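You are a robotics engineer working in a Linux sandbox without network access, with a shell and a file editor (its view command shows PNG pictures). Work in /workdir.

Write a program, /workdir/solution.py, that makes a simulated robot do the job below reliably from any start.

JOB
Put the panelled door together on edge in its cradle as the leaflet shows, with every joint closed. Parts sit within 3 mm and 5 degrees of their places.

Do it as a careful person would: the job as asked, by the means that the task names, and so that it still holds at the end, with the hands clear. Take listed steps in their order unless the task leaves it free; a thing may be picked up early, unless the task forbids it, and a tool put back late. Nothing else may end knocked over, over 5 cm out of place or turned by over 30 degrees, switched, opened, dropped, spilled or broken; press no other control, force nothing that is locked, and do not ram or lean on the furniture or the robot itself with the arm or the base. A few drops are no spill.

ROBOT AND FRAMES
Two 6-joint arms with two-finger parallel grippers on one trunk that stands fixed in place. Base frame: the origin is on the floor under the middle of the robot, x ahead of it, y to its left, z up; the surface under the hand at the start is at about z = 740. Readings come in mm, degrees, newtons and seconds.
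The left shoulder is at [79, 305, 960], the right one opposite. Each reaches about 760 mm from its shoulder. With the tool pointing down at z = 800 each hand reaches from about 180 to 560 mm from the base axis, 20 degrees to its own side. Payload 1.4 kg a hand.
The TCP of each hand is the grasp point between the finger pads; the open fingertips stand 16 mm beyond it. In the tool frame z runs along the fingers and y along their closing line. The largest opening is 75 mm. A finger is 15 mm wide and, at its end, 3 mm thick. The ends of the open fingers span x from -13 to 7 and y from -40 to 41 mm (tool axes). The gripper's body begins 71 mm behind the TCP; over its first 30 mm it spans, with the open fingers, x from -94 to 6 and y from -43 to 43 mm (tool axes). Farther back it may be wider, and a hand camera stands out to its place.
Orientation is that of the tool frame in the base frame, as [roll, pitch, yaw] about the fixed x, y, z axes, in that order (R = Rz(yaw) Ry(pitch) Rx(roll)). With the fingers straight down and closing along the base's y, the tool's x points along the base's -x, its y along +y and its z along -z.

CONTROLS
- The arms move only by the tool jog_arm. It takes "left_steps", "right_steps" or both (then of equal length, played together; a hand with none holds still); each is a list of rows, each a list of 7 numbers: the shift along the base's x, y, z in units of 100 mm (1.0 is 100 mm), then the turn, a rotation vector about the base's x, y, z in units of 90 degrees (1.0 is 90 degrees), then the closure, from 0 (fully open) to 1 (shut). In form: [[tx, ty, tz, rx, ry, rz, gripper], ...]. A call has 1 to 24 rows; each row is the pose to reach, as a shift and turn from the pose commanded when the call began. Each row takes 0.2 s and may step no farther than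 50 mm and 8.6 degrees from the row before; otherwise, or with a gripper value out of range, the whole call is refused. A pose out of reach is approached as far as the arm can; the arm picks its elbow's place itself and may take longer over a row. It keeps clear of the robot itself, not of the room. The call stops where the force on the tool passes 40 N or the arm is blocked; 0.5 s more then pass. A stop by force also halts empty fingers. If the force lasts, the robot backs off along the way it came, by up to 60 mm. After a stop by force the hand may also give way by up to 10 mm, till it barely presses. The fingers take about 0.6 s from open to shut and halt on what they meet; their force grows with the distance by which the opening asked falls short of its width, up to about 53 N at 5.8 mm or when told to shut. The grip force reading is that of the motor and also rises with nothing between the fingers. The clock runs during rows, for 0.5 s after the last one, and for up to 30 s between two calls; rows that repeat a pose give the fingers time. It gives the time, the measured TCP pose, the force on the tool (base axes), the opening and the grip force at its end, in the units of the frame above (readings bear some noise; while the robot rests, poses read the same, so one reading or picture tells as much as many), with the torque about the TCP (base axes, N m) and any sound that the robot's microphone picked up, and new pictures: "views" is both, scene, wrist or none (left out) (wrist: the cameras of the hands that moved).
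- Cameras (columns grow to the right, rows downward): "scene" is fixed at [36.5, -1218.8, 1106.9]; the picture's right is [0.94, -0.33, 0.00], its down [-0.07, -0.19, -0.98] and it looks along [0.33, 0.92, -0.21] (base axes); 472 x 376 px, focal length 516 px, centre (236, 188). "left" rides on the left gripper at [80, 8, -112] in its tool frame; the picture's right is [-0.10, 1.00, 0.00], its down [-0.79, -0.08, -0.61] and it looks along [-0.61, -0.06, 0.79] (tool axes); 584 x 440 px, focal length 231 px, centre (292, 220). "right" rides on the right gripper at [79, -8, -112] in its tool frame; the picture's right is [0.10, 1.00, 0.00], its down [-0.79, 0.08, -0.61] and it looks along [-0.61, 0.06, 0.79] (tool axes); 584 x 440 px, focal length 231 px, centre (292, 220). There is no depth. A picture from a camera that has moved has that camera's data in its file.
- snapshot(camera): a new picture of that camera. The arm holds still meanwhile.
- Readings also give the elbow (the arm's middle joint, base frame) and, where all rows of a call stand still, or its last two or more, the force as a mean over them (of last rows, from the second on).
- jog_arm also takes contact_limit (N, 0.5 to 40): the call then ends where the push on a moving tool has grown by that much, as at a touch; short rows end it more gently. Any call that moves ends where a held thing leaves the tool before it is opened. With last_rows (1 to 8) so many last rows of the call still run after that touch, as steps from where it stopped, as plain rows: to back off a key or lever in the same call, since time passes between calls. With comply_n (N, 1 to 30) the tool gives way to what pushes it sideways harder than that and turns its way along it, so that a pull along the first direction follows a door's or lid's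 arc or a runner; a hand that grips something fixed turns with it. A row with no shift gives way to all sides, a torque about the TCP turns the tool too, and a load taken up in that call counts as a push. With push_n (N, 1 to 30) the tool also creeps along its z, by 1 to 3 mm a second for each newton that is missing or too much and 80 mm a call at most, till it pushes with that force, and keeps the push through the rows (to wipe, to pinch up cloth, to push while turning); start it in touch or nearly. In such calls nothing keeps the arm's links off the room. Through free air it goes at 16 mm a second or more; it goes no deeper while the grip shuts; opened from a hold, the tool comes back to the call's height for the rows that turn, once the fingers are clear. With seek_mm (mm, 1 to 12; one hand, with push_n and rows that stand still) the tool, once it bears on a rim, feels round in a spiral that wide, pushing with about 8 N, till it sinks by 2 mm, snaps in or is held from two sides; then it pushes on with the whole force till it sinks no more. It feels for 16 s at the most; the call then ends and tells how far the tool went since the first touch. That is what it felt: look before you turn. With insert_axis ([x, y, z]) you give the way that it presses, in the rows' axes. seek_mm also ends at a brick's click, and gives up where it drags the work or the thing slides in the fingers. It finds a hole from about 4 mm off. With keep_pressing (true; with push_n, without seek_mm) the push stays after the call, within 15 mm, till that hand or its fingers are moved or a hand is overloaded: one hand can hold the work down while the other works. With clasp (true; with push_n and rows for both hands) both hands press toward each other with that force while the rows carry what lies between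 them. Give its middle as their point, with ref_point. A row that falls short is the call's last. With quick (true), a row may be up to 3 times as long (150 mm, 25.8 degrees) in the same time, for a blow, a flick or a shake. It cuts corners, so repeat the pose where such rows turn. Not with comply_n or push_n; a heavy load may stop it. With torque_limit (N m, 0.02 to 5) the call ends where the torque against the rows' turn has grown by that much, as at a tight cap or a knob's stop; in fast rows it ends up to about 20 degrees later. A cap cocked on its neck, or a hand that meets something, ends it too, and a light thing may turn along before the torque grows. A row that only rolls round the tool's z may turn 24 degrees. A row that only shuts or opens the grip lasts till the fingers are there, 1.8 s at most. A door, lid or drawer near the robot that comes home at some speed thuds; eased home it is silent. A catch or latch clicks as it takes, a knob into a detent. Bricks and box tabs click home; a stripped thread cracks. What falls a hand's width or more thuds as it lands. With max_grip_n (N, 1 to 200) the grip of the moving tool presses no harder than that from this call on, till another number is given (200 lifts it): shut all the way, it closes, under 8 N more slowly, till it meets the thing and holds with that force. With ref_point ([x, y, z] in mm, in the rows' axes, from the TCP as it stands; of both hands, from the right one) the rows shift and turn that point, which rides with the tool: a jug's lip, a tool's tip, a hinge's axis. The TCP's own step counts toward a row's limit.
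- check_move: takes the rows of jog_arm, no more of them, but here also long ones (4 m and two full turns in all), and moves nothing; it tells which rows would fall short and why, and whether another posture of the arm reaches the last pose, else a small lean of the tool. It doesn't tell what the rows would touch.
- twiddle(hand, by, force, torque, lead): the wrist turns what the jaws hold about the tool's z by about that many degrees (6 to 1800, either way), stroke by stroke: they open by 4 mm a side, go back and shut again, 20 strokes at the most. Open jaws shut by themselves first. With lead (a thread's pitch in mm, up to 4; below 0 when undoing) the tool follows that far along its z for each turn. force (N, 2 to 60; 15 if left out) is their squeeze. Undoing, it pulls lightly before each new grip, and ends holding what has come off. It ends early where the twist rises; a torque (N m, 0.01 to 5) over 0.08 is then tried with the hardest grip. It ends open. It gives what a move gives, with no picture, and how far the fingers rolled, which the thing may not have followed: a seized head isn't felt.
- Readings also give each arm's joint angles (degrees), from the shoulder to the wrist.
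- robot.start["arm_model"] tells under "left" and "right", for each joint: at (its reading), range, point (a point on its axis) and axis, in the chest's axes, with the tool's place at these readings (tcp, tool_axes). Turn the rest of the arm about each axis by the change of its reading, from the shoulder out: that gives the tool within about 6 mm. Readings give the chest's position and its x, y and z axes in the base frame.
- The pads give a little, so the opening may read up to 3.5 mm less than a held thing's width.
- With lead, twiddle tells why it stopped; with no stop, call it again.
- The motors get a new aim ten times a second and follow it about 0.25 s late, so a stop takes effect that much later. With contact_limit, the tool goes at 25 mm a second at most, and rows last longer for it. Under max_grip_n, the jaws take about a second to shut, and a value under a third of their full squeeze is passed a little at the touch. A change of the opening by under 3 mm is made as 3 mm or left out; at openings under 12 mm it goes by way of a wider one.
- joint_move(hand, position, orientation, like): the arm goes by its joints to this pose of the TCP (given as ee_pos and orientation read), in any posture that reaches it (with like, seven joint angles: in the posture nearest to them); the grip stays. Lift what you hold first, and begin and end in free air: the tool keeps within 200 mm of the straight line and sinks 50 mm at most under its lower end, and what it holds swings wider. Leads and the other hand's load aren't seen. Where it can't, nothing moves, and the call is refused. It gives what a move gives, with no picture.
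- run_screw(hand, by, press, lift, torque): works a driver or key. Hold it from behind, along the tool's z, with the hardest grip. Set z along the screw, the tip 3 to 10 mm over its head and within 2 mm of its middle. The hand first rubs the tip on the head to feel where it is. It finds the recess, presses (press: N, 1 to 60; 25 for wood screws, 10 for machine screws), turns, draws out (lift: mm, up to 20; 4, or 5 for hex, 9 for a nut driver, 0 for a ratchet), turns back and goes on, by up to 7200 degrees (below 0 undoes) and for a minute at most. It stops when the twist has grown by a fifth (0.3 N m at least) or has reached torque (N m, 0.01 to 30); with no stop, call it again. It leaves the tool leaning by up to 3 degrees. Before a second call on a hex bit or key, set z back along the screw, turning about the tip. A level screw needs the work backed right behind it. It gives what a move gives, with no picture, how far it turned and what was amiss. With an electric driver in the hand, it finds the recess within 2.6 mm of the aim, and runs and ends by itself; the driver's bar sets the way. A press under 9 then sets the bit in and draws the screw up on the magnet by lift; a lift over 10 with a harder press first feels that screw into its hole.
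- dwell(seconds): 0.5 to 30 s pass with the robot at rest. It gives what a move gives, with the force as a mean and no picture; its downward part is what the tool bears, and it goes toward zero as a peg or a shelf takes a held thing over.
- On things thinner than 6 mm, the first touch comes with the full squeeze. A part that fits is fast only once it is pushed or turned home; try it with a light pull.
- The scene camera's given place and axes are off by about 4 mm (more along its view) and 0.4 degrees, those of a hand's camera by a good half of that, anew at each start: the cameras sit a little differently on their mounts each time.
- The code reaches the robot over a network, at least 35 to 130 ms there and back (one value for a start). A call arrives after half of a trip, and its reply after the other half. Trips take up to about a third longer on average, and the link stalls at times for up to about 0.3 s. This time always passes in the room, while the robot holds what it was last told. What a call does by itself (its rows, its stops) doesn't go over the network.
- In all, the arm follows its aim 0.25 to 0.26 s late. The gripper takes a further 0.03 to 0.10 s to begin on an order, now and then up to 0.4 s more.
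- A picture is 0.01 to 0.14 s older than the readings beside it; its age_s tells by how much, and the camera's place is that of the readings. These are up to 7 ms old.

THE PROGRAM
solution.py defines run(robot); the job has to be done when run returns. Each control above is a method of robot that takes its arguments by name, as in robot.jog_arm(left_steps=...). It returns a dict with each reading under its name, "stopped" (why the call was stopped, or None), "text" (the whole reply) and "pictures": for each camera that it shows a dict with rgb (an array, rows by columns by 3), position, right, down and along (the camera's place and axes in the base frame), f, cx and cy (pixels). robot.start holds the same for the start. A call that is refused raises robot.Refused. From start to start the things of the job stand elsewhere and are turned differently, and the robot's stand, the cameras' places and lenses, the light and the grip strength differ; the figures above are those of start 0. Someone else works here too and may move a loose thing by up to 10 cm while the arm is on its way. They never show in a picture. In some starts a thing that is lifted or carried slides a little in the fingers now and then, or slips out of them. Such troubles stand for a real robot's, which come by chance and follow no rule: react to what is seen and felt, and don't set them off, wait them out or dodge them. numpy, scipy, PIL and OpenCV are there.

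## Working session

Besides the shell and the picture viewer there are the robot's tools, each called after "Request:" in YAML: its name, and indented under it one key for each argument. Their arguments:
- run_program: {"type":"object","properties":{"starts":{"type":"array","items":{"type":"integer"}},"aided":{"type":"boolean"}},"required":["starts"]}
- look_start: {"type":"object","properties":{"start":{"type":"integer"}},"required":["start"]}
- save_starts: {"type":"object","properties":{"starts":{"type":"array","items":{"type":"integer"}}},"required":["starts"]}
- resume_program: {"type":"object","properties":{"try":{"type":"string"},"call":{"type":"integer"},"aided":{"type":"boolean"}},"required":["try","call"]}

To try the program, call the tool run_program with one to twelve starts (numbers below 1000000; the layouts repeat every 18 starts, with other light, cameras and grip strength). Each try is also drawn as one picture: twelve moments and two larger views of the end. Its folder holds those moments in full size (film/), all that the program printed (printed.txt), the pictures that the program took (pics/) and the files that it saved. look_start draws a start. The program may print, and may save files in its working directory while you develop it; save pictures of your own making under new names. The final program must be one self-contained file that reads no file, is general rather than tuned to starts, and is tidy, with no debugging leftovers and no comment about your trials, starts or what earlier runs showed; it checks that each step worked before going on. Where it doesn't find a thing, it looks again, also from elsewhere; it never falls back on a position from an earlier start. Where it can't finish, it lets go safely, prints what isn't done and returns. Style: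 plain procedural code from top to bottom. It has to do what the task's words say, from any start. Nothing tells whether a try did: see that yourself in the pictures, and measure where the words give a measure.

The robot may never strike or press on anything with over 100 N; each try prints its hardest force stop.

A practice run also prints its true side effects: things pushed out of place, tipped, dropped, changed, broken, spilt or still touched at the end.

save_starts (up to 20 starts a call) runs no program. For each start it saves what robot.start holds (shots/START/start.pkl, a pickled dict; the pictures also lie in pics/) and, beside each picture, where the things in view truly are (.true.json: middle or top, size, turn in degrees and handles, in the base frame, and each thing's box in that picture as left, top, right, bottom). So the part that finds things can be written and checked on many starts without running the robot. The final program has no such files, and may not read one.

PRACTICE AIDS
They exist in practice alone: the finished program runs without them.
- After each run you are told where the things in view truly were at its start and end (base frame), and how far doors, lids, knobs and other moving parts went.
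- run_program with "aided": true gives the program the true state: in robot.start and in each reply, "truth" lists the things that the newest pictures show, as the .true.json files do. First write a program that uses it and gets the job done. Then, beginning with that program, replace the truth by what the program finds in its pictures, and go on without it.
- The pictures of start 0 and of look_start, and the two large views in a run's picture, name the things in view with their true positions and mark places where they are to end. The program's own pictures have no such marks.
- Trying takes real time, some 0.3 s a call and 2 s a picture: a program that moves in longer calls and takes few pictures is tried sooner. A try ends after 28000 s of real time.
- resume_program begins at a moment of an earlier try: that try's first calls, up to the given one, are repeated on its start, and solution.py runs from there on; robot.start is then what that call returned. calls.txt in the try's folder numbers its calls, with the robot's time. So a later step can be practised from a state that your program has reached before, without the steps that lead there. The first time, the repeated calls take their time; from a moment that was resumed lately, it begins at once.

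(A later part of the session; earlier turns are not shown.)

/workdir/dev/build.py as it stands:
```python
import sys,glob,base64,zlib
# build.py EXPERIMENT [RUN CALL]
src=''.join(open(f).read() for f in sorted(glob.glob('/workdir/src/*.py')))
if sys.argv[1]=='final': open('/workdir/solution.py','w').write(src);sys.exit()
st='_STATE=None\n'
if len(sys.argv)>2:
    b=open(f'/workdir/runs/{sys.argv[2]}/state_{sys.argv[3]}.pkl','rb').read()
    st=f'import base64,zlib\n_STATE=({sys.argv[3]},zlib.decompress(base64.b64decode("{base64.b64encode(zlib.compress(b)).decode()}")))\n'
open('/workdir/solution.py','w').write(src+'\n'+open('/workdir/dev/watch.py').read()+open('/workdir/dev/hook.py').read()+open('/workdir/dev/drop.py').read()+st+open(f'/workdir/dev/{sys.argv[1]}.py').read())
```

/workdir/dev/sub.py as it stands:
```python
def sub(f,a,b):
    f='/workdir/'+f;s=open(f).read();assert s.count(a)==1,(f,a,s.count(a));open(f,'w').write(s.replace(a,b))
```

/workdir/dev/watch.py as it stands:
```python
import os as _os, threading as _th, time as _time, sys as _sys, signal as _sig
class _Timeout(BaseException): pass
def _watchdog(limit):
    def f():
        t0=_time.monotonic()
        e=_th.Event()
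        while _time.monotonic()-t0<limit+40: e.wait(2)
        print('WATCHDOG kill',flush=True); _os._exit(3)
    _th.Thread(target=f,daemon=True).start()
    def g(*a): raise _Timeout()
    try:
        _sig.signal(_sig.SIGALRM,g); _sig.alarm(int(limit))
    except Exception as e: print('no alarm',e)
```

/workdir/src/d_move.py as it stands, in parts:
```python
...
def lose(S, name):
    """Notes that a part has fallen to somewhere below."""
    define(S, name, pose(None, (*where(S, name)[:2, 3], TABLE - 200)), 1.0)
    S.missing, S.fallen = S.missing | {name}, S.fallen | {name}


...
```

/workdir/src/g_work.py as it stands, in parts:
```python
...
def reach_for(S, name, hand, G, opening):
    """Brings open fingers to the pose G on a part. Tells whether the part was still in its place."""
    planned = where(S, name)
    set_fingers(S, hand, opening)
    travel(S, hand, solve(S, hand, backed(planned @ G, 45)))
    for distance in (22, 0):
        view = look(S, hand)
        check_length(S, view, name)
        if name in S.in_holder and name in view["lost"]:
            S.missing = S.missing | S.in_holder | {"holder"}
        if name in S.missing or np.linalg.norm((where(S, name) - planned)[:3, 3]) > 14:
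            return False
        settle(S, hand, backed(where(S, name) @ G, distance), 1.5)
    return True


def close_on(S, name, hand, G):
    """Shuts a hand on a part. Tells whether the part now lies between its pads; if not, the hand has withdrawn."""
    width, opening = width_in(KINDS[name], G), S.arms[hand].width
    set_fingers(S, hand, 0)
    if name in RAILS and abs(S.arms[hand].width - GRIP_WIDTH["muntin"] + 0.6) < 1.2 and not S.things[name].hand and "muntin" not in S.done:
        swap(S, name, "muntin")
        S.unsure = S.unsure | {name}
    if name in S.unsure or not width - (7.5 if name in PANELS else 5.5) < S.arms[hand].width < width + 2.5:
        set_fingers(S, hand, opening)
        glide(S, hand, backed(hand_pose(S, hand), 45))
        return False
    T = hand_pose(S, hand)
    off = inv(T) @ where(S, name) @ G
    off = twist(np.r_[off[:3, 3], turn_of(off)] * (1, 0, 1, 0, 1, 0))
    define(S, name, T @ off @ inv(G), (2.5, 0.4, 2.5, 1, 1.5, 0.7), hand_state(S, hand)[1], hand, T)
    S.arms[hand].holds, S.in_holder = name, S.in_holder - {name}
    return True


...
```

```bash
cd /workdir && sed -n 371,720p src/g_work.py
```

```text
    for k in range(16):
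        now = apply(where(S, name), point)
        miss = (apply(goal, point) - now) * (1, 1, 0)
        if ends(S, name)[:, 2].max() < floor or onward > push + 3 or (k and miss @ way < 1.5):
            return
        target = now + miss / max(np.linalg.norm(miss) / 4, 1) - 1.5 * EZ
        press(S, name, [shifted(goal, target - apply(goal, point))] * 2, onward * way - push * EZ, point)
        onward += (target - apply(where(S, name), point)) @ way / (way @ springs(S, S.things[name].hand, now)[1] @ way)


def bring(S, name, plan):
    """Carries a part to over its seat, and sets the other hand to watch. Gives the hands whose cameras see it."""
    hand, kind = plan.hand, KINDS[name]
    grip, half = grip_of(S, name), MODELS[kind]["high"][0, 1]
    above = leaning(seat(S, name), foot_of(name), (0, 0, DEPTH[kind] + 26), (0, -LEAN.get(kind, 0), 0))
    travel(S, hand, solve(S, hand, above @ grip))
    loosen(S, name, (2, 0.1, 2, 0.3, 2, 0.3), hand_pose(S, hand))
    look(S, hand)
    points = apply(raised(S, name, DEPTH[kind]), foot_of(name) + np.array(
        [(x, y, z) for x in (-11, 11) for y in (-half, 0, half) for z in (-8, 2, 25)]))
    across = np.cross(EZ, points.mean(0) - camera_state(S, {"hand": hand})[0][:3, 3])
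    faces = 0.9 * np.outer(BOTH, across / np.linalg.norm(across)) + 0.44 * EZ
    lowest = raised(S, name, plan.height) @ grip
    later = [body for T in (lowest, withdrawn(kind, lowest)) for body in arm_bodies(S, hand, solve(S, hand, T))]
    for near, far in ((130 + half / 3, 330), (330, 480)):
        with suppress(NoWay):
            check_length(S, go_look(S, [OTHER[hand]], points, near, far, faces, later), name)
            return [hand, OTHER[hand]]
    return [hand]


def sway(S, amount):
    """Takes the parts that are in the door to be at their seats, but leaning by about so many degrees."""
    carrier, pitch = "cradle", 0.05
    for name in [name for name in SEATS if name in S.done]:
        T = seat(S, name)
        define(S, name, T, (0.3, 0.4, 0.25, pitch, 0.15 + amount, 0.1), thing_state(S, carrier)[1], frame=T @ pose(None, foot_of(name)))
        carrier, pitch = name if name in STILES else carrier, 0.1 + amount / 2


def watch(S, eyes, amount=0.6):
    sway(S, amount)
    for hand in eyes:
        look(S, hand)


def cradle_stile(S, name, eyes):
    """Leads the stile into the cradle, which has no chamfer: one edge first, against an end and a side, then upright."""
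    corner = np.array([-10, 140, -18])

    def at(roll, pitch, x, y, z):
        return leaning(seat(S, name), corner, (x - 0.5, 0.5 - y, z), (-pitch, -roll, 0))

    for up in (29, 25):
        place(S, name, at(16, 3, 4.5, 8, up), 1.5, corner)
        watch(S, eyes)
    slide(S, name, at(16, 3, 4, 8, 15), -EZ, 3, corner * EZ)
    for y in (8, -7):
        creep(S, name, at(16, 3, 3.5, y, 15), 1.5, corner * EZ)
    down = (0, 0, 0.5, 0.5, -1), (0, 0, -6), 6
    for T, force, steps in (((16, -0.5, 2, -2, 15.5), (0, 5, -2), 4), ((16, 0, -2, -1, 15.5), (-2, 3, -2), 3),
                            ((0, 0, -1, -1, 11), (-2, 2, -2), 8), down):
        slide(S, name, at(*T), force, steps, corner * EZ)
    watch(S, eyes)
    if np.diff(ends(S, name)[:, 2])[0] > 10:
        for T, force, steps in (((0, 3, 0.5, -1, 7), (0, 7, -1), 4), ((0, 2, 0.5, -1, 5), (0, 4, -5), 3), down):
            slide(S, name, at(*T), force, steps, corner * EZ)
        watch(S, eyes)
    return ends(S, name)[:, 2].max() < DEPTH[name] - 5


def wiggle(S, name, T, push, sway=2.5):
    """Pushes a part down toward a pose while the push circles, so that it slips off edges."""
    angles = np.arange(12) * np.pi / 3
    forces = np.c_[sway * np.cos(angles), sway * np.sin(angles), np.full(12, -push)]
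    press(S, name, [T] * 14, [*forces, -push * EZ, -push * EZ], foot_of(name))


def ends(S, name):
    """How far the two ends of a part's lower edge are from their places."""
    half = min(MODELS[KINDS[name]]["high"][0, 1], 122) * (name not in STICKS)
    return np.array([offset(S, name, foot_of(name) + s * half * EY) for s in BOTH])


def mouths(S, name):
    """How far the two ends of a part's lower edge are from the openings under them, which sway with the frame."""
    return ends(S, name) - (np.array([offset(S, stick, 75 * EZ) * (1, 1, 0) for stick in UNDER[name]]) if name in UNDER else 0)


def poke(S, name, bias, swing):
    """Lifts a part and sets it down on its mates. Each joint takes a run-up, so that it lags alike each time."""
    hand, grip, depth = S.things[name].hand, grip_of(S, name), DEPTH[KINDS[name]]
    top = depth + (28 if name in PANELS else 11)
    rise = np.linspace(0, top - ends(S, name)[:, 2].min(), 4)[1:]
    heights = [top, top, *np.arange(top, depth + 4, -4), *(depth + np.array([3, 1, -1, -3, -4, -4, -4]))]
    poses = [shifted(where(S, name), up * EZ) for up in rise]
    poses += [leaning(seat(S, name), foot_of(name), bias[:3] + up * EZ, bias[3:]) for up in heights]
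    Q = postures(S, hand, [T @ grip for T in poses])
    Q[3:5] += swing
    send(S, hand, lead(S, hand, Q))


def rub(S, name, point, far, home, sideways, push):
    """Leads a part that bears on its mates out to a pose and home again, pushing down at a point and aside on the way out."""
    out, back = np.r_[np.linspace(0, 1, 9)[1:], 1, 1], np.r_[np.linspace(1, 0, 6)[1:], 0, 0]
    poses = [between(where(S, name), far, s) for s in out] + [between(home, far, s) for s in back]
    aside = np.r_[out, np.maximum(2 * back - 1, 0)][:, None] * (seat(S, name)[:3, :3] @ sideways)
    press(S, name, poses, aside - push * EZ, point)


def coax_stick(S, name, attempt):
    """Rubs a tenon toward its mortise. Beside it, the tenon rides in the groove, which ends at a rail's mortise."""
    off = seat(S, name)[:3, :3].T @ (apply(where(S, name), foot_of(name)) - apply(seat(S, name), foot_of(name)))
    if attempt > 1 or abs(off[0]) > 3 or abs(off[1]) > 7:
        return False
    way = (-off * (1, 1, 0)) / np.linalg.norm(off[:2])
    if abs(off[0]) < 1.2:
        way = EY * (1 if name in RAILS and off[1] < 1.5 else -np.sign(off[1]) * (-1) ** (attempt * (abs(off[1]) < 1)))
    far, home = (leaning(seat(S, name), foot_of(name), shift + (off[2] - 1) * EZ, (0, 0, 0)) for shift in (1.5 * way, 0))
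    rub(S, name, foot_of(name), far, home, (3.5 + 1.5 * attempt) * way, 3)
    wiggle(S, name, raised(S, name, DEPTH["rail"] - 4), 7)
    return True


def coax_panel(S, name, attempt):
    """Sweeps a panel to and fro till first its lower corner, then the other one drops into its groove.

    The frame sways along, and slips under the panel at the ends of its play."""
    off, side, foot = mouths(S, name), leading_side(S, name), foot_of(name)
    miss, _, height = off[::side][0]
    if (abs(miss) > 4.5 and height > DEPTH["panel"] - 2) or np.abs(off[:, :2]).max() > 9 or height > DEPTH["panel"] + 10:
        return False
    for out in -np.sign(miss) * np.array([0, 1, -1, 1, 0]):
        goal = leaning(seat(S, name), foot, out * (PLAY_OF_FRAME + 4.5 + 1.5 * attempt) * EX, (-side * TILT, 2.5 * out, 1.5 * side * out))
        creep(S, name, goal, 2, foot, (DEPTH["panel"] - 5) * abs(out))
    return True


def coax_stile(S, name, attempt):
    """Sweeps the top stile across the frame till the tenons ride in its groove, and along till they find their mortises."""
    off, foot = mouths(S, name), foot_of(name)
    if np.abs(off[:, :2]).max() > 3.5 and off[:, 2].min() > DEPTH[name] - 1.5:
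        return False
    for x, y in -np.sign(off.mean(0)[:2]) * np.array([(0, 0), (1, 0), (-1, 0), (0, 1), (0, -1), (0, 0)]):
        goal = leaning(seat(S, name), foot, (x * (PLAY_OF_FRAME + 2.5 + attempt), y * (9 + attempt), 0), (0, 2.5 * x, 0))
        high_end = np.clip(-12 * np.diff(ends(S, name)[:, 2]), -80, 80) * EY
        creep(S, name, goal, 5, foot + high_end, (DEPTH[name] - 4) * abs(x + y))
    return True


def leading_side(S, name):
    """The end of a part that is nearer to the hand."""
    return 1 if backed(grip_of(S, name), 20)[1, 3] > 0 else -1


def entered(S, name):
    off = mouths(S, name)
    return off[:, 2].max() < DEPTH[KINDS[name]] - 3 and np.abs(off[:, :2]).max() < (5 if name in STICKS else 7)


def enter(S, name, eyes):
    """Sets a part onto its mates, and corrects the aim by where it lands. Tells whether it has gone in."""
    hand, depth, foot = S.things[name].hand, DEPTH[KINDS[name]], foot_of(name)
    coax = coax_stick if name in STICKS else coax_panel if name in PANELS else coax_stile
    swing = np.where(jacobian(hand, S.arms[hand].q, apply(where(S, name), foot))[2] > -0.01, 0.7, -0.7)
    aim = np.array([0, 0.6 * (name in RAILS), 0, -TILT * leading_side(S, name) * (name in PANELS), 0, 0])
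    bias, lags = aim, []
    for k in range(7):
        poke(S, name, bias, swing)
        watch(S, eyes, 0.2)
        landing = inv(seat(S, name)) @ where(S, name)
        lags.append(np.r_[mouths(S, name).mean(0) @ SEATS[name][:3, :3] * (1, 1, 0), turn_of(landing)] - bias)
        bias = aim - np.clip(np.median(lags[1:][-3:] or lags, 0), -8, 8)
        for attempt in range(5):
            if entered(S, name):
                return True
            if attempt == 4 or ends(S, name)[:, 2].max() < depth - 6 or not coax(S, name, attempt):
                break
            watch(S, eyes)
    return False


def let_go(S, name):
    """Eases the push on a part, opens the fingers and draws the hand away."""
    hand, kind = S.things[name].hand, KINDS[name]
    arm = S.arms[hand]
    send(S, hand, [arm.q + arm.sag] * 2)
    T, rows = thing_state(S, name)
    define(S, name, T, 0.3, rows)
    arm.holds = None
    set_fingers(S, hand, max(arm.width, GRIP_WIDTH[kind]) + 14)
    send(S, hand, lead(S, hand, postures(S, hand, line(hand_pose(S, hand), withdrawn(kind, hand_pose(S, hand)), 6))))


def lower(S, name, plan, eyes):
    """Leads a part that has entered down to where the hand lets it go. Tells whether it has got there."""
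    if name in PANELS:
        for up in np.linspace(DEPTH["panel"], plan.height, 5)[1:]:
            slide(S, name, raised(S, name, up), (0, 0, -0.5), 6)
            watch(S, eyes)
        return np.all(np.abs(ends(S, name)) < (6, 6, 76))
    slide(S, name, raised(S, name, -1), (0, 0, -4), 4)
    for push in (12, 18, 24):
        wiggle(S, name, raised(S, name, -1), push)
        slide(S, name, raised(S, name, 0), (0, 0, -2), 1)
        watch(S, eyes)
        if np.all(np.abs(ends(S, name)) < (7, 5, 1.5 + (push > 20))):
            return True
    return False


def draw_out(S, name, eyes):
    """Lifts a part straight out of its seat."""
    for pull in (0, 3, 6):
        off, top = ends(S, name), DEPTH[KINDS[name]] + 10
        if off[:, 2].min() < top - 7:
            slide(S, name, raised(S, name, top, off.mean(0)[:2]), pull * EZ, int((top - off[:, 2].min()) / 8) + 2)
            watch(S, eyes[:pull])


def put_in(S, name, plan):
    T, rows = thing_state(S, name)
    define(S, name, T @ plan.flip, 0, rows, plan.hand)
    S.failures.append((name, plan.hand, seat(S, name) @ grip_of(S, name)))
    eyes = bring(S, name, plan)
    if np.linalg.norm((plan.flip @ grip_of(S, name) - plan.grasp)[:3, 3]) > 30:
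        raise Trouble(f"the {name} doesn't sit in the hand as planned")
    mate = cradle_stile if name == "bottom stile" else enter
    for _ in range(3):
        if mate(S, name, eyes) and lower(S, name, plan, eyes):
            break
        draw_out(S, name, eyes)
    else:
        raise Trouble(f"the {name} doesn't go in")
    S.failures.pop()
    let_go(S, name)
    S.done.append(name)
    sway(S, 0)


def face_colours(S, view, name):
    """The colours that a view shows of the nearer face of a part in the door."""
    C, (depth, half, _) = camera_state(S, view)[0], MODELS[KINDS[name]]["high"][0]
    T = inv(C) @ seat(S, name)
    face = np.meshgrid(depth * np.sign(inv(T)[0, 3]), np.linspace(-0.7, 0.7, 7) * half, np.arange(-63, 64, 7))
    X = apply(T, np.stack(face, -1).reshape(-1, 3))
    colours, seen = sample(view, view["rgb"], X)
    return colours[seen & (cast(scene_from(S, view, C), X / X[:, 2:])[0] > X[:, 2] - 6)] + 1


def fills_bay(S, view, name):
    """Whether a panel's bay shows dark walnut beside the muntin's light wood."""
    walnut, ash = face_colours(S, view, name), face_colours(S, view, "muntin")
    if min(len(walnut), len(ash)) < 20:
        return False
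    red, green, _ = (walnut / np.median(ash, 0)).T
    return np.mean((green < 0.75) & (red > 1.08 * green)) > 0.8


def check_door(S):
    """Looks at the door, and takes the parts that aren't in their seats off the list of what is done."""
    doubts = set(S.done)
    for _ in range(4):
        sway(S, 0.1)
        newest = S.done[-1]
        loosen(S, newest, 1.5 * np.eye(6)[2])
        view = go_look(S, HANDS, np.vstack([corners(S, name) for name in S.done]), 190, 340, np.array([(-0.8, 0, 0.6), (0.8, 0, 0.6)]))
        for name in [name for name in S.done if name not in PANELS and (name == newest or name in view["lost"])]:
            refit(S, view, name, pose(None, np.arange(0, 25, 6)[:, None] * EZ), (1, 1, 2, 1.5, 1.5, 0.5))
        doubts = {name for name in doubts if not (fills_bay(S, view, name) if name in PANELS else
                                                  name in view["seen"] and ends(S, name)[:, 2].max() < 2)}
        if not doubts:
            return
    for name in doubts:
        S.done.remove(name)
        if name in view["lost"] or name in PANELS:
            lose(S, name)


# ---------------------------------------------------------------- the job

def back_off(S):
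    """After some trouble: eases both arms, frees them from the work and takes the empty hands aside."""
    for hand, arm in sorted(S.arms.items(), key=lambda item: item[1].holds is not None):
        with suppress(Trouble):
            send(S, hand, [arm.q + arm.sag] * 2)
        with suppress(Trouble):
            if arm.holds is None:
                set_fingers(S, hand, min(max(arm.width + 14, 45), 75))
            elif np.linalg.norm(offset(S, arm.holds, foot_of(arm.holds))[:2]) < 30:
                draw_out(S, arm.holds, [hand])
        with suppress(Trouble):
            move(S, hand, np.array(way_out(S, hand, arm.q)))
        with suppress(Trouble):
            look(S, hand)
            if arm.holds is None:
                park(S, hand)


def lay_down(S, hand):
    """Lays what a hand holds on a free spot of the table."""
    name, rng = S.arms[hand].holds, np.random.default_rng(0)
    balls, boxes = carried_balls(S, hand), obstacles(S, hand)
    R = Rot.from_euler("ZYZ", rng.uniform((-180, 90, -180), (180, 180, 180), (3000, 3)), degrees=True).as_matrix()
    T = pose(R, rng.uniform((250, -550, 0), (650, 550, 0), (len(R), 3)))
    T[:, 2, 3] = TABLE + 3 - (apply(T, balls[:, :3])[..., 2] - balls[:, 3]).min(1)
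    T = T[np.argsort((T @ inv(grip_of(S, name)))[:, 2, 3])]
    for low in T[leeway(solve(S, hand, T)) > 8]:
        Q = solve(S, hand, shifted(low, np.array([[0], [30], [60]]) * EZ))
        if leeway(Q).min() > 5 and np.all(clearance(S, hand, Q, balls, boxes) > (1, 25, 35)):
            travel(S, hand, Q[-1])
            glide(S, hand, low)
            let_go(S, name)
            return


def run(robot):
    S = new_state(robot)
    setbacks = 0
    while setbacks < 8 and len(S.done) < len(SEATS):
        count = len(S.done)
        try:
            name = next(name for name in (*(arm.holds for arm in S.arms.values()), *SEATS) if name and name not in S.done)
            plan = fetch(S, name)
            while plan.then:
                hand_over(S, name, plan)
                plan = plan.then
            put_in(S, name, plan)
            check_door(S)
            park_both(S)
        except (Trouble, robot.Refused) as trouble:
            print(f"Trying again: {trouble}.")
            back_off(S)
        setbacks += max(count + 1 - len(S.done), 0)
    for hand, arm in S.arms.items():
        with suppress(Trouble):
            if arm.holds:
                lay_down(S, hand)
            park(S, hand)
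    left = [name for name in SEATS if name not in S.done]
    print("Not in place: " + ", ".join(left) + "." if left else "The door is together.")
```

```bash
cd /workdir && cp -r src old/src_044pre && python3 dev/build.py ex11 && python3 dev/pv.py 043_start4 402,427,445 3 1 ; grep -nE 'LOST|REFIT|PRINT' runs/043_start4/out.txt | sed -n 1,60p | cut -c1-220 | tail -40
```

```text
23:[40] MARK PRINT Trying again: the bottom stile has slipped out of the left hand.
27:[53] look left cradle:371/0.80 holder:44/0.74 firnel:21/0.46 secnel:28/0.59 LOST top stile
69:[130] REFIT cradle 0.64>0.72 [0.3 0.3 0. ] [-0.1 -0.  -0. ]
119:[222] REFIT second rail 0.39>0.56 [-0.1 -0.2 -3.7] [ 0.2 -1.8  0.6]
195:[319] MARK PRINT Trying again: the first panel has slipped out of the right hand.
199:[330] look right cradle:214/0.81 botile:129/0.69 topile:12/0.88 holder:80/0.78 firail:29/0.57 secail:148/0.55 muntin:135/0.61 LOST second panel
201:[335] look right cradle:17/0.90 topile:4/1.00 holder:88/0.69 LOST second panel
202:[337] look right cradle:36/0.88 botile:2/0.53 topile:27/0.92 holder:67/0.83 firail:28/0.62 secail:8/0.83 muntin:17/0.51 LOST second panel
207:[345] look right cradle:11/1.10 holder:81/0.65 LOST second panel
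214:[354] look right cradle:28/0.75 botile:16/0.60 topile:49/0.79 firnel:31/0.39 firail:92/0.59 secail:67/0.60 muntin:137/0.63 LOST second panel
219:[362] REFIT first panel 0.00>0.74 [ 0.8  6.4 -0.9] [ 0.5 -0.1 -0.8]
238:[381] look left cradle:147/0.84 botile:170/0.55 topile:84/0.77 holder:6/0.35 firnel:109/0.68 firail:49/0.55 secail:17/0.96 LOST muntin
256:[402] look right cradle:158/0.79 botile:27/0.46 topile:45/0.77 holder:46/0.95 firail:30/0.67 secail:85/0.60 muntin:76/0.58 LOST second panel
261:[411] look right cradle:93/0.73 botile:39/0.52 topile:46/0.74 firail:39/0.73 secail:102/0.67 muntin:101/0.70 LOST second panel
265:[418] look right cradle:53/0.68 botile:31/0.47 topile:43/0.65 firail:43/0.68 secail:103/0.70 muntin:109/0.62 LOST second panel
270:[427] look right cradle:137/0.79 botile:24/0.37 topile:45/0.84 holder:54/0.94 firail:29/0.62 secail:81/0.70 muntin:53/0.67 LOST second panel
275:[436] look right cradle:155/0.78 botile:34/0.50 topile:43/0.69 holder:36/0.97 firail:31/0.64 secail:92/0.65 muntin:87/0.68 LOST second panel
280:[445] look right cradle:124/0.82 botile:28/0.42 topile:28/0.82 holder:102/0.88 firnel:1/0.58 firail:37/0.66 secail:94/0.67 muntin:86/0.60 LOST second panel
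285:[454] look right cradle:77/0.72 botile:27/0.53 topile:57/0.73 firail:39/0.72 secail:97/0.65 muntin:70/0.68 LOST second panel
289:[460] look right cradle:175/0.83 botile:47/0.41 topile:35/0.90 holder:57/0.91 firnel:3/0.58 firail:38/0.59 secail:115/0.64 muntin:108/0.68 LOST second panel
295:[472] look right cradle:118/0.80 botile:33/0.43 topile:23/0.93 holder:102/0.86 firnel:2/0.37 firail:34/0.63 secail:90/0.68 muntin:86/0.59 LOST second panel
300:[480] look right cradle:120/0.81 botile:19/0.49 topile:44/0.72 holder:119/0.84 firail:29/0.66 secail:81/0.63 muntin:52/0.64 LOST second panel
301:[480] MARK PRINT Trying again: I can't get hold of the second panel.
305:[491] look left cradle:130/0.52 topile:35/0.83 firail:94/0.55 muntin:24/0.47 LOST bottom stile
310:[501] look right cradle:127/0.76 botile:44/0.49 topile:41/0.73 holder:13/1.04 firnel:1/0.67 firail:36/0.70 secail:105/0.69 muntin:93/0.71 LOST second panel
322:[525] MARK PRINT Trying again: the second panel has slipped out of the right hand.
339:[559] look right cradle:115/0.92 topile:19/0.93 holder:16/1.11 secail:61/0.67 muntin:9/0.72 LOST bottom stile
356:[566] MARK PRINT Trying again: no hand can bring the second panel to its place.
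370:[577] MARK PRINT Trying again: no hand can bring the second panel to its place.
384:[585] MARK PRINT Trying again: no hand can bring the second panel to its place.
398:[593] MARK PRINT Trying again: no hand can bring the second panel to its place.
402:[601] MARK PRINT Not in place: second panel, top stile.
```

View /workdir/dev/s.png

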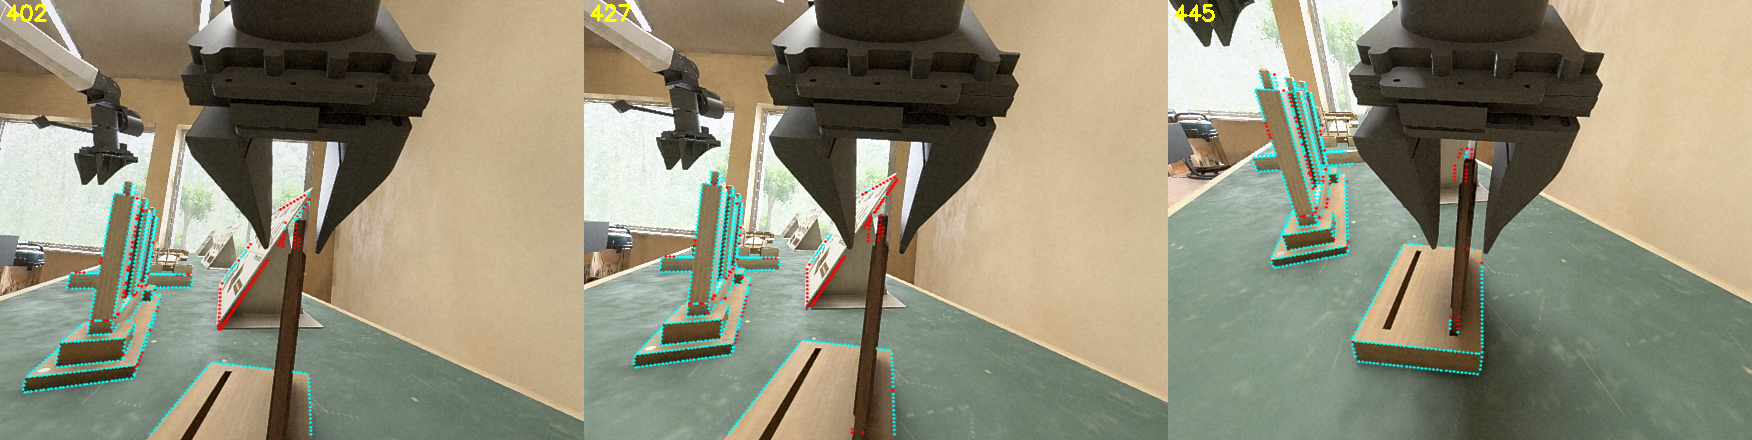

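```bash
cd /workdir && python3 - <<'E'
exec(open('dev/sub.py').read())
sub('src/g_work.py','''        if name in S.in_holder and name in view["lost"]:
            S.missing''','''        count, quality = view["seen"].get("holder", (0, 0))
        if name in S.in_holder and name in view["lost"] and (count < 30 or quality < 0.75):
            S.missing''')
sub('src/g_work.py','''    if name in S.unsure or not width - (7.5''','''    if name in S.in_holder and S.arms[hand].width < 1.5:
        lose(S, name)
    if name in S.unsure or not width - (7.5''')
sub('src/d_move.py','''    S.missing, S.fallen = S.missing | {name}, S.fallen | {name}
''','''    S.missing, S.fallen, S.in_holder = S.missing | {name}, S.fallen | {name}, S.in_holder - {name}
''')
E
python3 dev/build.py ex11 && (timeout 550 python3 dev/mock2.py 4 | tail -3 & timeout 550 python3 dev/mock2.py 13 | tail -3; wait)
```

```text
The door is together.
The door is together.
```

Request:
run_program:
  starts: [132,133,134,135,136,137,138,139,140,141,142,143]

```text
start 132: the program ran to its end; ended at 992 s after 826 calls; force stops 0; side effects: none; picture: runs/044_start132/film.png
truly, at the start (base frame, mm): ash stile middle [596.0, 226.0, 758.0], turned 116.0 degrees; ash stile middle [488.0, 479.0, 758.0], turned -11.0 degrees; ash rail middle [337.0, -86.0, 750.0], turned -96.0 degrees; ash rail middle [415.0, -301.0, 750.0], turned -62.0 degrees; ash muntin middle [402.0, -163.0, 750.0], turned -101.0 degrees; walnut panel middle [558.0, -101.0, 823.0], turned -94.0 degrees; walnut panel middle [610.0, -105.0, 823.0], turned -94.0 degrees; model drawer middle [326.0, 745.0, 760.0], turned -87.0 degrees; model drawer middle [439.0, 745.0, 760.0], turned -90.0 degrees
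truly, at the end (base frame, mm): ash stile middle [470.0, 120.0, 770.0], turned 90.0 degrees; ash stile middle [470.0, 121.0, 944.0], turned -90.0 degrees; ash rail middle [470.0, -1.0, 857.0], turned 90.0 degrees; ash rail middle [470.0, 243.0, 857.0], turned -90.0 degrees; ash muntin middle [470.0, 121.0, 857.0], turned 90.0 degrees; walnut panel middle [470.0, 182.0, 856.0], turned -90.0 degrees; walnut panel middle [470.0, 62.0, 856.0], turned -90.0 degrees; model drawer middle [326.0, 745.0, 760.0], turned -87.0 degrees; model drawer middle [439.0, 745.0, 760.0], turned -90.0 degrees
Trying again: something is in the way of the right hand.
The door is together.

start 133: the program ran to its end; ended at 1178 s after 1082 calls; force stops 0; side effects: none; picture: runs/044_start133/film.png
truly, at the start (base frame, mm): ash stile middle [457.0, 434.0, 758.0], turned -175.0 degrees; ash stile middle [495.0, 536.0, 758.0], turned -12.0 degrees; ash rail middle [455.0, -59.0, 750.0], turned -75.0 degrees; ash rail middle [485.0, -271.0, 750.0], turned -117.0 degrees; ash muntin middle [440.0, -170.0, 750.0], turned -87.0 degrees; walnut panel middle [614.0, -130.0, 823.0], turned -63.0 degrees; walnut panel middle [661.0, -107.0, 823.0], turned -63.0 degrees
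truly, at the end (base frame, mm): ash stile middle [520.0, 170.0, 770.0], turned 90.0 degrees; ash stile middle [520.0, 170.0, 944.0], turned -90.0 degrees; ash rail middle [520.0, 292.0, 857.0], turned -90.0 degrees; ash rail middle [520.0, 48.0, 857.0], turned 90.0 degrees; ash muntin middle [520.0, 170.0, 857.0], turned -90.0 degrees; walnut panel middle [520.0, 230.0, 856.0], turned -90.0 degrees; walnut panel middle [520.0, 109.0, 856.0], turned -90.0 degrees
The door is together.

start 134: the program ran to its end; ended at 1121 s after 727 calls; force stops 0; side effects: none; picture: runs/044_start134/film.png
truly, at the start (base frame, mm): ash stile middle [388.0, 136.0, 758.0], turned 104.0 degrees; ash stile middle [541.0, 555.0, 758.0], turned 0.0 degrees; ash rail middle [503.0, -47.0, 750.0], turned -94.0 degrees; ash rail middle [437.0, -208.0, 750.0], turned -78.0 degrees; ash muntin middle [405.0, -114.0, 750.0], turned -93.0 degrees; walnut panel middle [593.0, -165.0, 823.0], turned -116.0 degrees; walnut panel middle [640.0, -187.0, 823.0], turned -116.0 degrees
truly, at the end (base frame, mm): ash stile middle [520.0, 170.0, 770.0], turned -90.0 degrees; ash stile middle [541.0, 555.0, 758.0], turned 0.0 degrees; ash rail middle [418.0, 396.0, 750.0], turned -112.0 degrees; ash rail middle [437.0, -208.0, 750.0], turned -78.0 degrees; ash muntin middle [405.0, -114.0, 750.0], turned -93.0 degrees; walnut panel middle [593.0, -165.0, 823.0], turned -116.0 degrees; walnut panel middle [640.0, -187.0, 823.0], turned -116.0 degrees
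Trying again: the first rail doesn't go in.
Trying again: the left hand can't reach there.
Trying again: the right hand didn't get the first rail.
Trying again: the right hand didn't get the first rail.
Trying again: the right hand didn't get the first rail.
Trying again: the right hand didn't get the first rail.
Trying again: the right hand didn't get the first rail.
Trying again: the right hand didn't get the first rail.
Not in place: first rail, second rail, muntin, first panel, second panel, top stile.

start 135: the program ran to its end; ended at 1021 s after 1175 calls; force stops 0; side effects: none; picture: runs/044_start135/film.png
truly, at the start (base frame, mm): ash stile middle [432.0, 204.0, 758.0], turned 169.0 degrees; ash stile middle [373.0, 329.0, 758.0], turned -7.0 degrees; ash rail middle [327.0, -223.0, 750.0], turned -105.0 degrees; ash rail middle [317.0, -402.0, 750.0], turned -98.0 degrees; ash muntin middle [349.0, -307.0, 750.0], turned -89.0 degrees; walnut panel middle [513.0, -285.0, 823.0], turned -94.0 degrees; walnut panel middle [565.0, -288.0, 823.0], turned -94.0 degrees; panel holder middle [539.0, -287.0, 752.0], turned -94.0 degrees
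truly, at the end (base frame, mm): ash stile middle [420.0, -30.0, 770.0], turned 90.0 degrees; ash stile middle [420.0, -30.0, 944.0], turned -90.0 degrees; ash rail middle [420.0, 92.0, 857.0], turned -90.0 degrees; ash rail middle [420.0, -152.0, 857.0], turned 90.0 degrees; ash muntin middle [420.0, -30.0, 857.0], turned 90.0 degrees; walnut panel middle [420.0, 31.0, 856.0], turned -90.0 degrees; walnut panel middle [420.0, -89.0, 856.0], turned -90.0 degrees; panel holder middle [539.0, -286.0, 752.0], turned -94.0 degrees
The door is together.

start 136: the program ran to its end; ended at 1002 s after 845 calls; force stops 0; side effects: none; picture: runs/044_start136/film.png
truly, at the start (base frame, mm): ash stile middle [332.0, 76.0, 758.0], turned 92.0 degrees; ash stile middle [414.0, 348.0, 758.0], turned 9.0 degrees; ash rail middle [426.0, -193.0, 750.0], turned -125.0 degrees; ash rail middle [444.0, -406.0, 750.0], turned -74.0 degrees; ash muntin middle [365.0, -300.0, 750.0], turned -88.0 degrees; walnut panel middle [560.0, -246.0, 823.0], turned -84.0 degrees; walnut panel middle [611.0, -241.0, 823.0], turned -84.0 degrees; panel holder middle [586.0, -243.0, 752.0], turned -84.0 degrees
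truly, at the end (base frame, mm): ash stile middle [470.0, 20.0, 770.0], turned 90.0 degrees; ash stile middle [470.0, 20.0, 944.0], turned -90.0 degrees; ash rail middle [470.0, 142.0, 857.0], turned -90.0 degrees; ash rail middle [470.0, -102.0, 857.0], turned 90.0 degrees; ash muntin middle [470.0, 20.0, 857.0], turned -90.0 degrees; walnut panel middle [470.0, 81.0, 856.0], turned -90.0 degrees; walnut panel middle [470.0, -39.0, 856.0], turned 90.0 degrees; model drawer middle [326.0, 645.0, 760.0], turned -87.0 degrees; model drawer middle [439.0, 645.0, 760.0], turned -90.0 degrees; striped model door middle [331.0, 775.0, 793.0], turned -90.0 degrees; striped model door middle [369.0, 775.0, 793.0], turned -90.0 degrees; narrow model backboard middle [411.0, 775.0, 793.0], turned -90.0 degrees; narrow model backboard middle [449.0, 775.0, 793.0], turned -90.0 degrees; model drawer middle [552.0, 646.0, 760.0], turned -93.0 degrees; back holder middle [430.0, 775.0, 753.0], turned -90.0 degrees; wide model backboard middle [487.0, 775.0, 793.0], turned -90.0 degrees
Trying again: the second rail has slipped out of the right hand.
The door is together.

start 137: the program ran to its end; ended at 909 s after 793 calls; force stops 0; side effects: none; picture: runs/044_start137/film.png
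truly, at the start (base frame, mm): ash stile middle [391.0, 85.0, 758.0], turned -122.0 degrees; ash stile middle [497.0, 291.0, 758.0], turned -6.0 degrees; ash rail middle [404.0, -217.0, 750.0], turned -122.0 degrees; ash rail middle [473.0, -474.0, 750.0], turned -83.0 degrees; ash muntin middle [436.0, -362.0, 750.0], turned -72.0 degrees; walnut panel middle [606.0, -362.0, 823.0], turned -84.0 degrees; walnut panel middle [658.0, -357.0, 823.0], turned -84.0 degrees; model drawer middle [376.0, 595.0, 760.0], turned -87.0 degrees; model drawer middle [489.0, 595.0, 760.0], turned -90.0 degrees; striped model door middle [381.0, 725.0, 793.0], turned -90.0 degrees; striped model door middle [419.0, 725.0, 793.0], turned -90.0 degrees; narrow model backboard middle [461.0, 725.0, 793.0], turned -90.0 degrees; model drawer middle [602.0, 595.0, 760.0], turned -93.0 degrees; narrow model backboard middle [499.0, 725.0, 793.0], turned -90.0 degrees; back holder middle [480.0, 725.0, 753.0], turned -90.0 degrees; wide model backboard middle [537.0, 725.0, 793.0], turned -90.0 degrees
truly, at the end (base frame, mm): ash stile middle [520.0, -30.0, 770.0], turned -90.0 degrees; ash stile middle [520.0, -30.0, 944.0], turned -90.0 degrees; ash rail middle [520.0, 92.0, 857.0], turned -90.0 degrees; ash rail middle [520.0, -152.0, 857.0], turned 90.0 degrees; ash muntin middle [520.0, -30.0, 857.0], turned -90.0 degrees; walnut panel middle [520.0, 29.0, 856.0], turned 90.0 degrees; walnut panel middle [521.0, -89.0, 856.0], turned 90.0 degrees; model drawer middle [376.0, 595.0, 760.0], turned -87.0 degrees; striped model door middle [381.0, 725.0, 793.0], turned -90.0 degrees; striped model door middle [419.0, 725.0, 793.0], turned -90.0 degrees; model drawer middle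 [489.0, 595.0, 760.0], turned -90.0 degrees; narrow model backboard middle [461.0, 725.0, 793.0], turned -90.0 degrees; narrow model backboard middle [499.0, 725.0, 793.0], turned -90.0 degrees; back holder middle [480.0, 725.0, 753.0], turned -90.0 degrees; wide model backboard middle [537.0, 725.0, 793.0], turned -90.0 degrees
The door is together.

start 138: the program ran to its end; ended at 962 s after 953 calls; force stops 0; side effects: none; picture: runs/044_start138/film.png
truly, at the start (base frame, mm): ash stile middle [417.0, 230.0, 758.0], turned 23.0 degrees; ash stile middle [485.0, 373.0, 758.0], turned 9.0 degrees; ash rail middle [342.0, -151.0, 750.0], turned -120.0 degrees; ash rail middle [452.0, -407.0, 750.0], turned -125.0 degrees; ash muntin middle [348.0, -248.0, 750.0], turned -91.0 degrees; walnut panel middle [621.0, -275.0, 823.0], turned -53.0 degrees; walnut panel middle [663.0, -243.0, 823.0], turned -53.0 degrees
truly, at the end (base frame, mm): ash stile middle [470.0, 20.0, 770.0], turned -90.0 degrees; ash stile middle [470.0, 19.0, 944.0], turned -90.0 degrees; ash rail middle [470.0, 142.0, 857.0], turned -90.0 degrees; ash rail middle [470.0, -103.0, 857.0], turned 90.0 degrees; ash muntin middle [470.0, 20.0, 857.0], turned -90.0 degrees; walnut panel middle [470.0, 80.0, 856.0], turned 90.0 degrees; walnut panel middle [471.0, -41.0, 856.0], turned 90.0 degrees; model drawer middle [326.0, 645.0, 760.0], turned -87.0 degrees; model drawer middle [439.0, 645.0, 760.0], turned -90.0 degrees; striped model door middle [331.0, 775.0, 793.0], turned -90.0 degrees; striped model door middle [369.0, 775.0, 793.0], turned -90.0 degrees; narrow model backboard middle [411.0, 775.0, 793.0], turned -90.0 degrees; narrow model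 backboard middle [449.0, 775.0, 793.0], turned -90.0 degrees; back holder middle [430.0, 775.0, 753.0], turned -90.0 degrees; model drawer middle [552.0, 645.0, 760.0], turned -93.0 degrees; wide model backboard middle [487.0, 775.0, 793.0], turned -90.0 degrees
The door is together.

start 139: the program ran to its end; ended at 1126 s after 1077 calls; force stops 0; side effects: none; picture: runs/044_start139/film.png
truly, at the start (base frame, mm): ash stile middle [306.0, 219.0, 758.0], turned -165.0 degrees; ash stile middle [354.0, 339.0, 758.0], turned -3.0 degrees; ash rail middle [267.0, -245.0, 750.0], turned -100.0 degrees; ash rail middle [258.0, -443.0, 750.0], turned -78.0 degrees; ash muntin middle [274.0, -330.0, 750.0], turned -90.0 degrees; walnut panel middle [425.0, -318.0, 823.0], turned -76.0 degrees; walnut panel middle [476.0, -305.0, 823.0], turned -76.0 degrees; panel holder middle [450.0, -311.0, 752.0], turned -76.0 degrees; leaflet middle [667.0, 31.0, 873.0], turned -94.0 degrees
truly, at the end (base frame, mm): ash stile middle [370.0, -30.0, 770.0], turned 90.0 degrees; ash stile middle [370.0, -30.0, 944.0], turned -90.0 degrees; ash rail middle [370.0, 92.0, 857.0], turned -90.0 degrees; ash rail middle [370.0, -152.0, 857.0], turned 90.0 degrees; ash muntin middle [370.0, -30.0, 857.0], turned 90.0 degrees; walnut panel middle [369.0, 31.0, 856.0], turned -90.0 degrees; walnut panel middle [369.0, -89.0, 856.0], turned 90.0 degrees; panel holder middle [450.0, -312.0, 752.0], turned -76.0 degrees
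The door is together.

start 140: the program ran to its end; ended at 768 s after 605 calls; force stops 0; side effects: none; picture: runs/044_start140/film.png
truly, at the start (base frame, mm): ash stile middle [345.0, 138.0, 758.0], turned -68.0 degrees; ash stile middle [400.0, 386.0, 758.0], turned 1.0 degrees; ash rail middle [338.0, -181.0, 750.0], turned -93.0 degrees; ash rail middle [358.0, -320.0, 750.0], turned -103.0 degrees; ash muntin middle [359.0, -243.0, 750.0], turned -92.0 degrees; walnut panel middle [646.0, -178.0, 823.0], turned -87.0 degrees; walnut panel middle [697.0, -175.0, 823.0], turned -87.0 degrees; panel holder middle [672.0, -176.0, 752.0], turned -87.0 degrees; leaflet middle [713.0, 141.0, 873.0], turned -82.0 degrees
truly, at the end (base frame, mm): ash stile middle [470.0, 70.0, 770.0], turned -90.0 degrees; ash stile middle [400.0, 386.0, 758.0], turned 1.0 degrees; ash rail middle [470.0, 191.0, 857.0], turned -90.0 degrees; ash muntin middle [470.0, 69.0, 857.0], turned -90.0 degrees; walnut panel middle [602.0, -94.0, 760.0], turned -144.0 degrees; walnut panel middle [705.0, -185.0, 823.0], turned -107.0 degrees; model drawer middle [326.0, 695.0, 760.0], turned -87.0 degrees; model drawer middle [439.0, 695.0, 760.0], turned -90.0 degrees; striped model door middle [331.0, 825.0, 793.0], turned -90.0 degrees; striped model door middle [369.0, 825.0, 793.0], turned -90.0 degrees; narrow model backboard middle [411.0, 825.0, 793.0], turned -90.0 degrees
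Trying again: something is in the way of the right hand.
Trying again: the first panel has slipped out of the right hand.
Trying again: no hand can bring the first panel to its place.
Trying again: no hand can bring the first panel to its place.
Trying again: no hand can bring the first panel to its place.
Trying again: no hand can bring the first panel to its place.
Trying again: no hand can bring the first panel to its place.
Trying again: no hand can bring the first panel to its place.
Not in place: first panel, second panel, top stile.

start 141: the program ran to its end; ended at 1177 s after 1430 calls; force stops 0; side effects: none; picture: runs/044_start141/film.png
truly, at the start (base frame, mm): ash stile middle [463.0, 332.0, 758.0], turned 150.0 degrees; ash stile middle [444.0, 487.0, 758.0], turned -7.0 degrees; ash rail middle [305.0, -127.0, 750.0], turned -81.0 degrees; ash rail middle [413.0, -317.0, 750.0], turned -96.0 degrees; ash muntin middle [410.0, -231.0, 750.0], turned -95.0 degrees; walnut panel middle [511.0, -98.0, 823.0], turned -94.0 degrees; walnut panel middle [563.0, -102.0, 823.0], turned -94.0 degrees; panel holder middle [537.0, -100.0, 752.0], turned -94.0 degrees
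truly, at the end (base frame, mm): ash stile middle [420.0, 120.0, 770.0], turned 90.0 degrees; ash stile middle [419.0, 120.0, 944.0], turned -90.0 degrees; ash rail middle [419.0, 242.0, 857.0], turned -90.0 degrees; ash rail middle [419.0, -2.0, 857.0], turned 90.0 degrees; ash muntin middle [419.0, 120.0, 857.0], turned -90.0 degrees; walnut panel middle [419.0, 181.0, 856.0], turned -90.0 degrees; walnut panel middle [420.0, 59.0, 856.0], turned -90.0 degrees
The door is together.

start 142: the program ran to its end; ended at 831 s after 722 calls; force stops 0; side effects: none; picture: runs/044_start142/film.png
truly, at the start (base frame, mm): ash stile middle [307.0, 256.0, 758.0], turned 89.0 degrees; ash stile middle [433.0, 462.0, 758.0], turned -10.0 degrees; ash rail middle [341.0, -91.0, 750.0], turned -114.0 degrees; ash rail middle [433.0, -283.0, 750.0], turned -91.0 degrees; ash muntin middle [283.0, -220.0, 750.0], turned -88.0 degrees; walnut panel middle [530.0, -148.0, 823.0], turned -74.0 degrees; walnut panel middle [580.0, -133.0, 823.0], turned -74.0 degrees; panel holder middle [555.0, -141.0, 752.0], turned -74.0 degrees
truly, at the end (base frame, mm): ash stile middle [420.0, 120.0, 770.0], turned -90.0 degrees; ash stile middle [420.0, 120.0, 944.0], turned 90.0 degrees; ash rail middle [420.0, 242.0, 857.0], turned -90.0 degrees; ash rail middle [420.0, -2.0, 857.0], turned 90.0 degrees; ash muntin middle [420.0, 120.0, 857.0], turned -90.0 degrees; walnut panel middle [420.0, 180.0, 856.0], turned -90.0 degrees; walnut panel middle [420.0, 59.0, 856.0], turned -90.0 degrees
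Trying again: something is in the way of the left hand.
The door is together.

start 143: the program ran to its end; ended at 848 s after 783 calls; force stops 0; side effects: none; picture: runs/044_start143/film.png
truly, at the start (base frame, mm): ash stile middle [325.0, 594.0, 758.0], turned -154.0 degrees; ash stile middle [334.0, 349.0, 758.0], turned 21.0 degrees; ash rail middle [344.0, -100.0, 750.0], turned -99.0 degrees; ash rail middle [367.0, -304.0, 750.0], turned -125.0 degrees; ash muntin middle [389.0, -184.0, 750.0], turned -78.0 degrees; walnut panel middle [532.0, -141.0, 823.0], turned -88.0 degrees; walnut panel middle [584.0, -139.0, 823.0], turned -88.0 degrees; leaflet middle [680.0, 229.0, 873.0], turned -96.0 degrees; panel holder middle [558.0, -140.0, 752.0], turned -88.0 degrees
truly, at the end (base frame, mm): ash stile middle [370.0, 120.0, 770.0], turned 90.0 degrees; ash stile middle [334.0, 349.0, 758.0], turned 21.0 degrees; ash rail middle [370.0, 242.0, 857.0], turned -90.0 degrees; ash rail middle [370.0, -2.0, 857.0], turned 90.0 degrees; ash muntin middle [370.0, 119.0, 857.0], turned 90.0 degrees; walnut panel middle [370.0, 181.0, 856.0], turned -90.0 degrees; walnut panel middle [584.0, -139.0, 823.0], turned -88.0 degrees; leaflet middle [680.0, 229.0, 873.0], turned -96.0 degrees; panel holder middle [558.0, -140.0, 752.0], turned -88.0 degrees
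Trying again: there is no place to look from.
Trying again: there is no place to look from.
Trying again: the left hand can't reach there.
Trying again: the left hand can't reach there.
Trying again: the left hand can't reach there.
Trying again: the left hand can't reach there.
Trying again: the left hand can't reach there.
Trying again: the left hand can't reach there.
Trying again: the left hand can't reach there.
Trying again: the left hand can't reach there.
Not in place: second panel, top stile.
```

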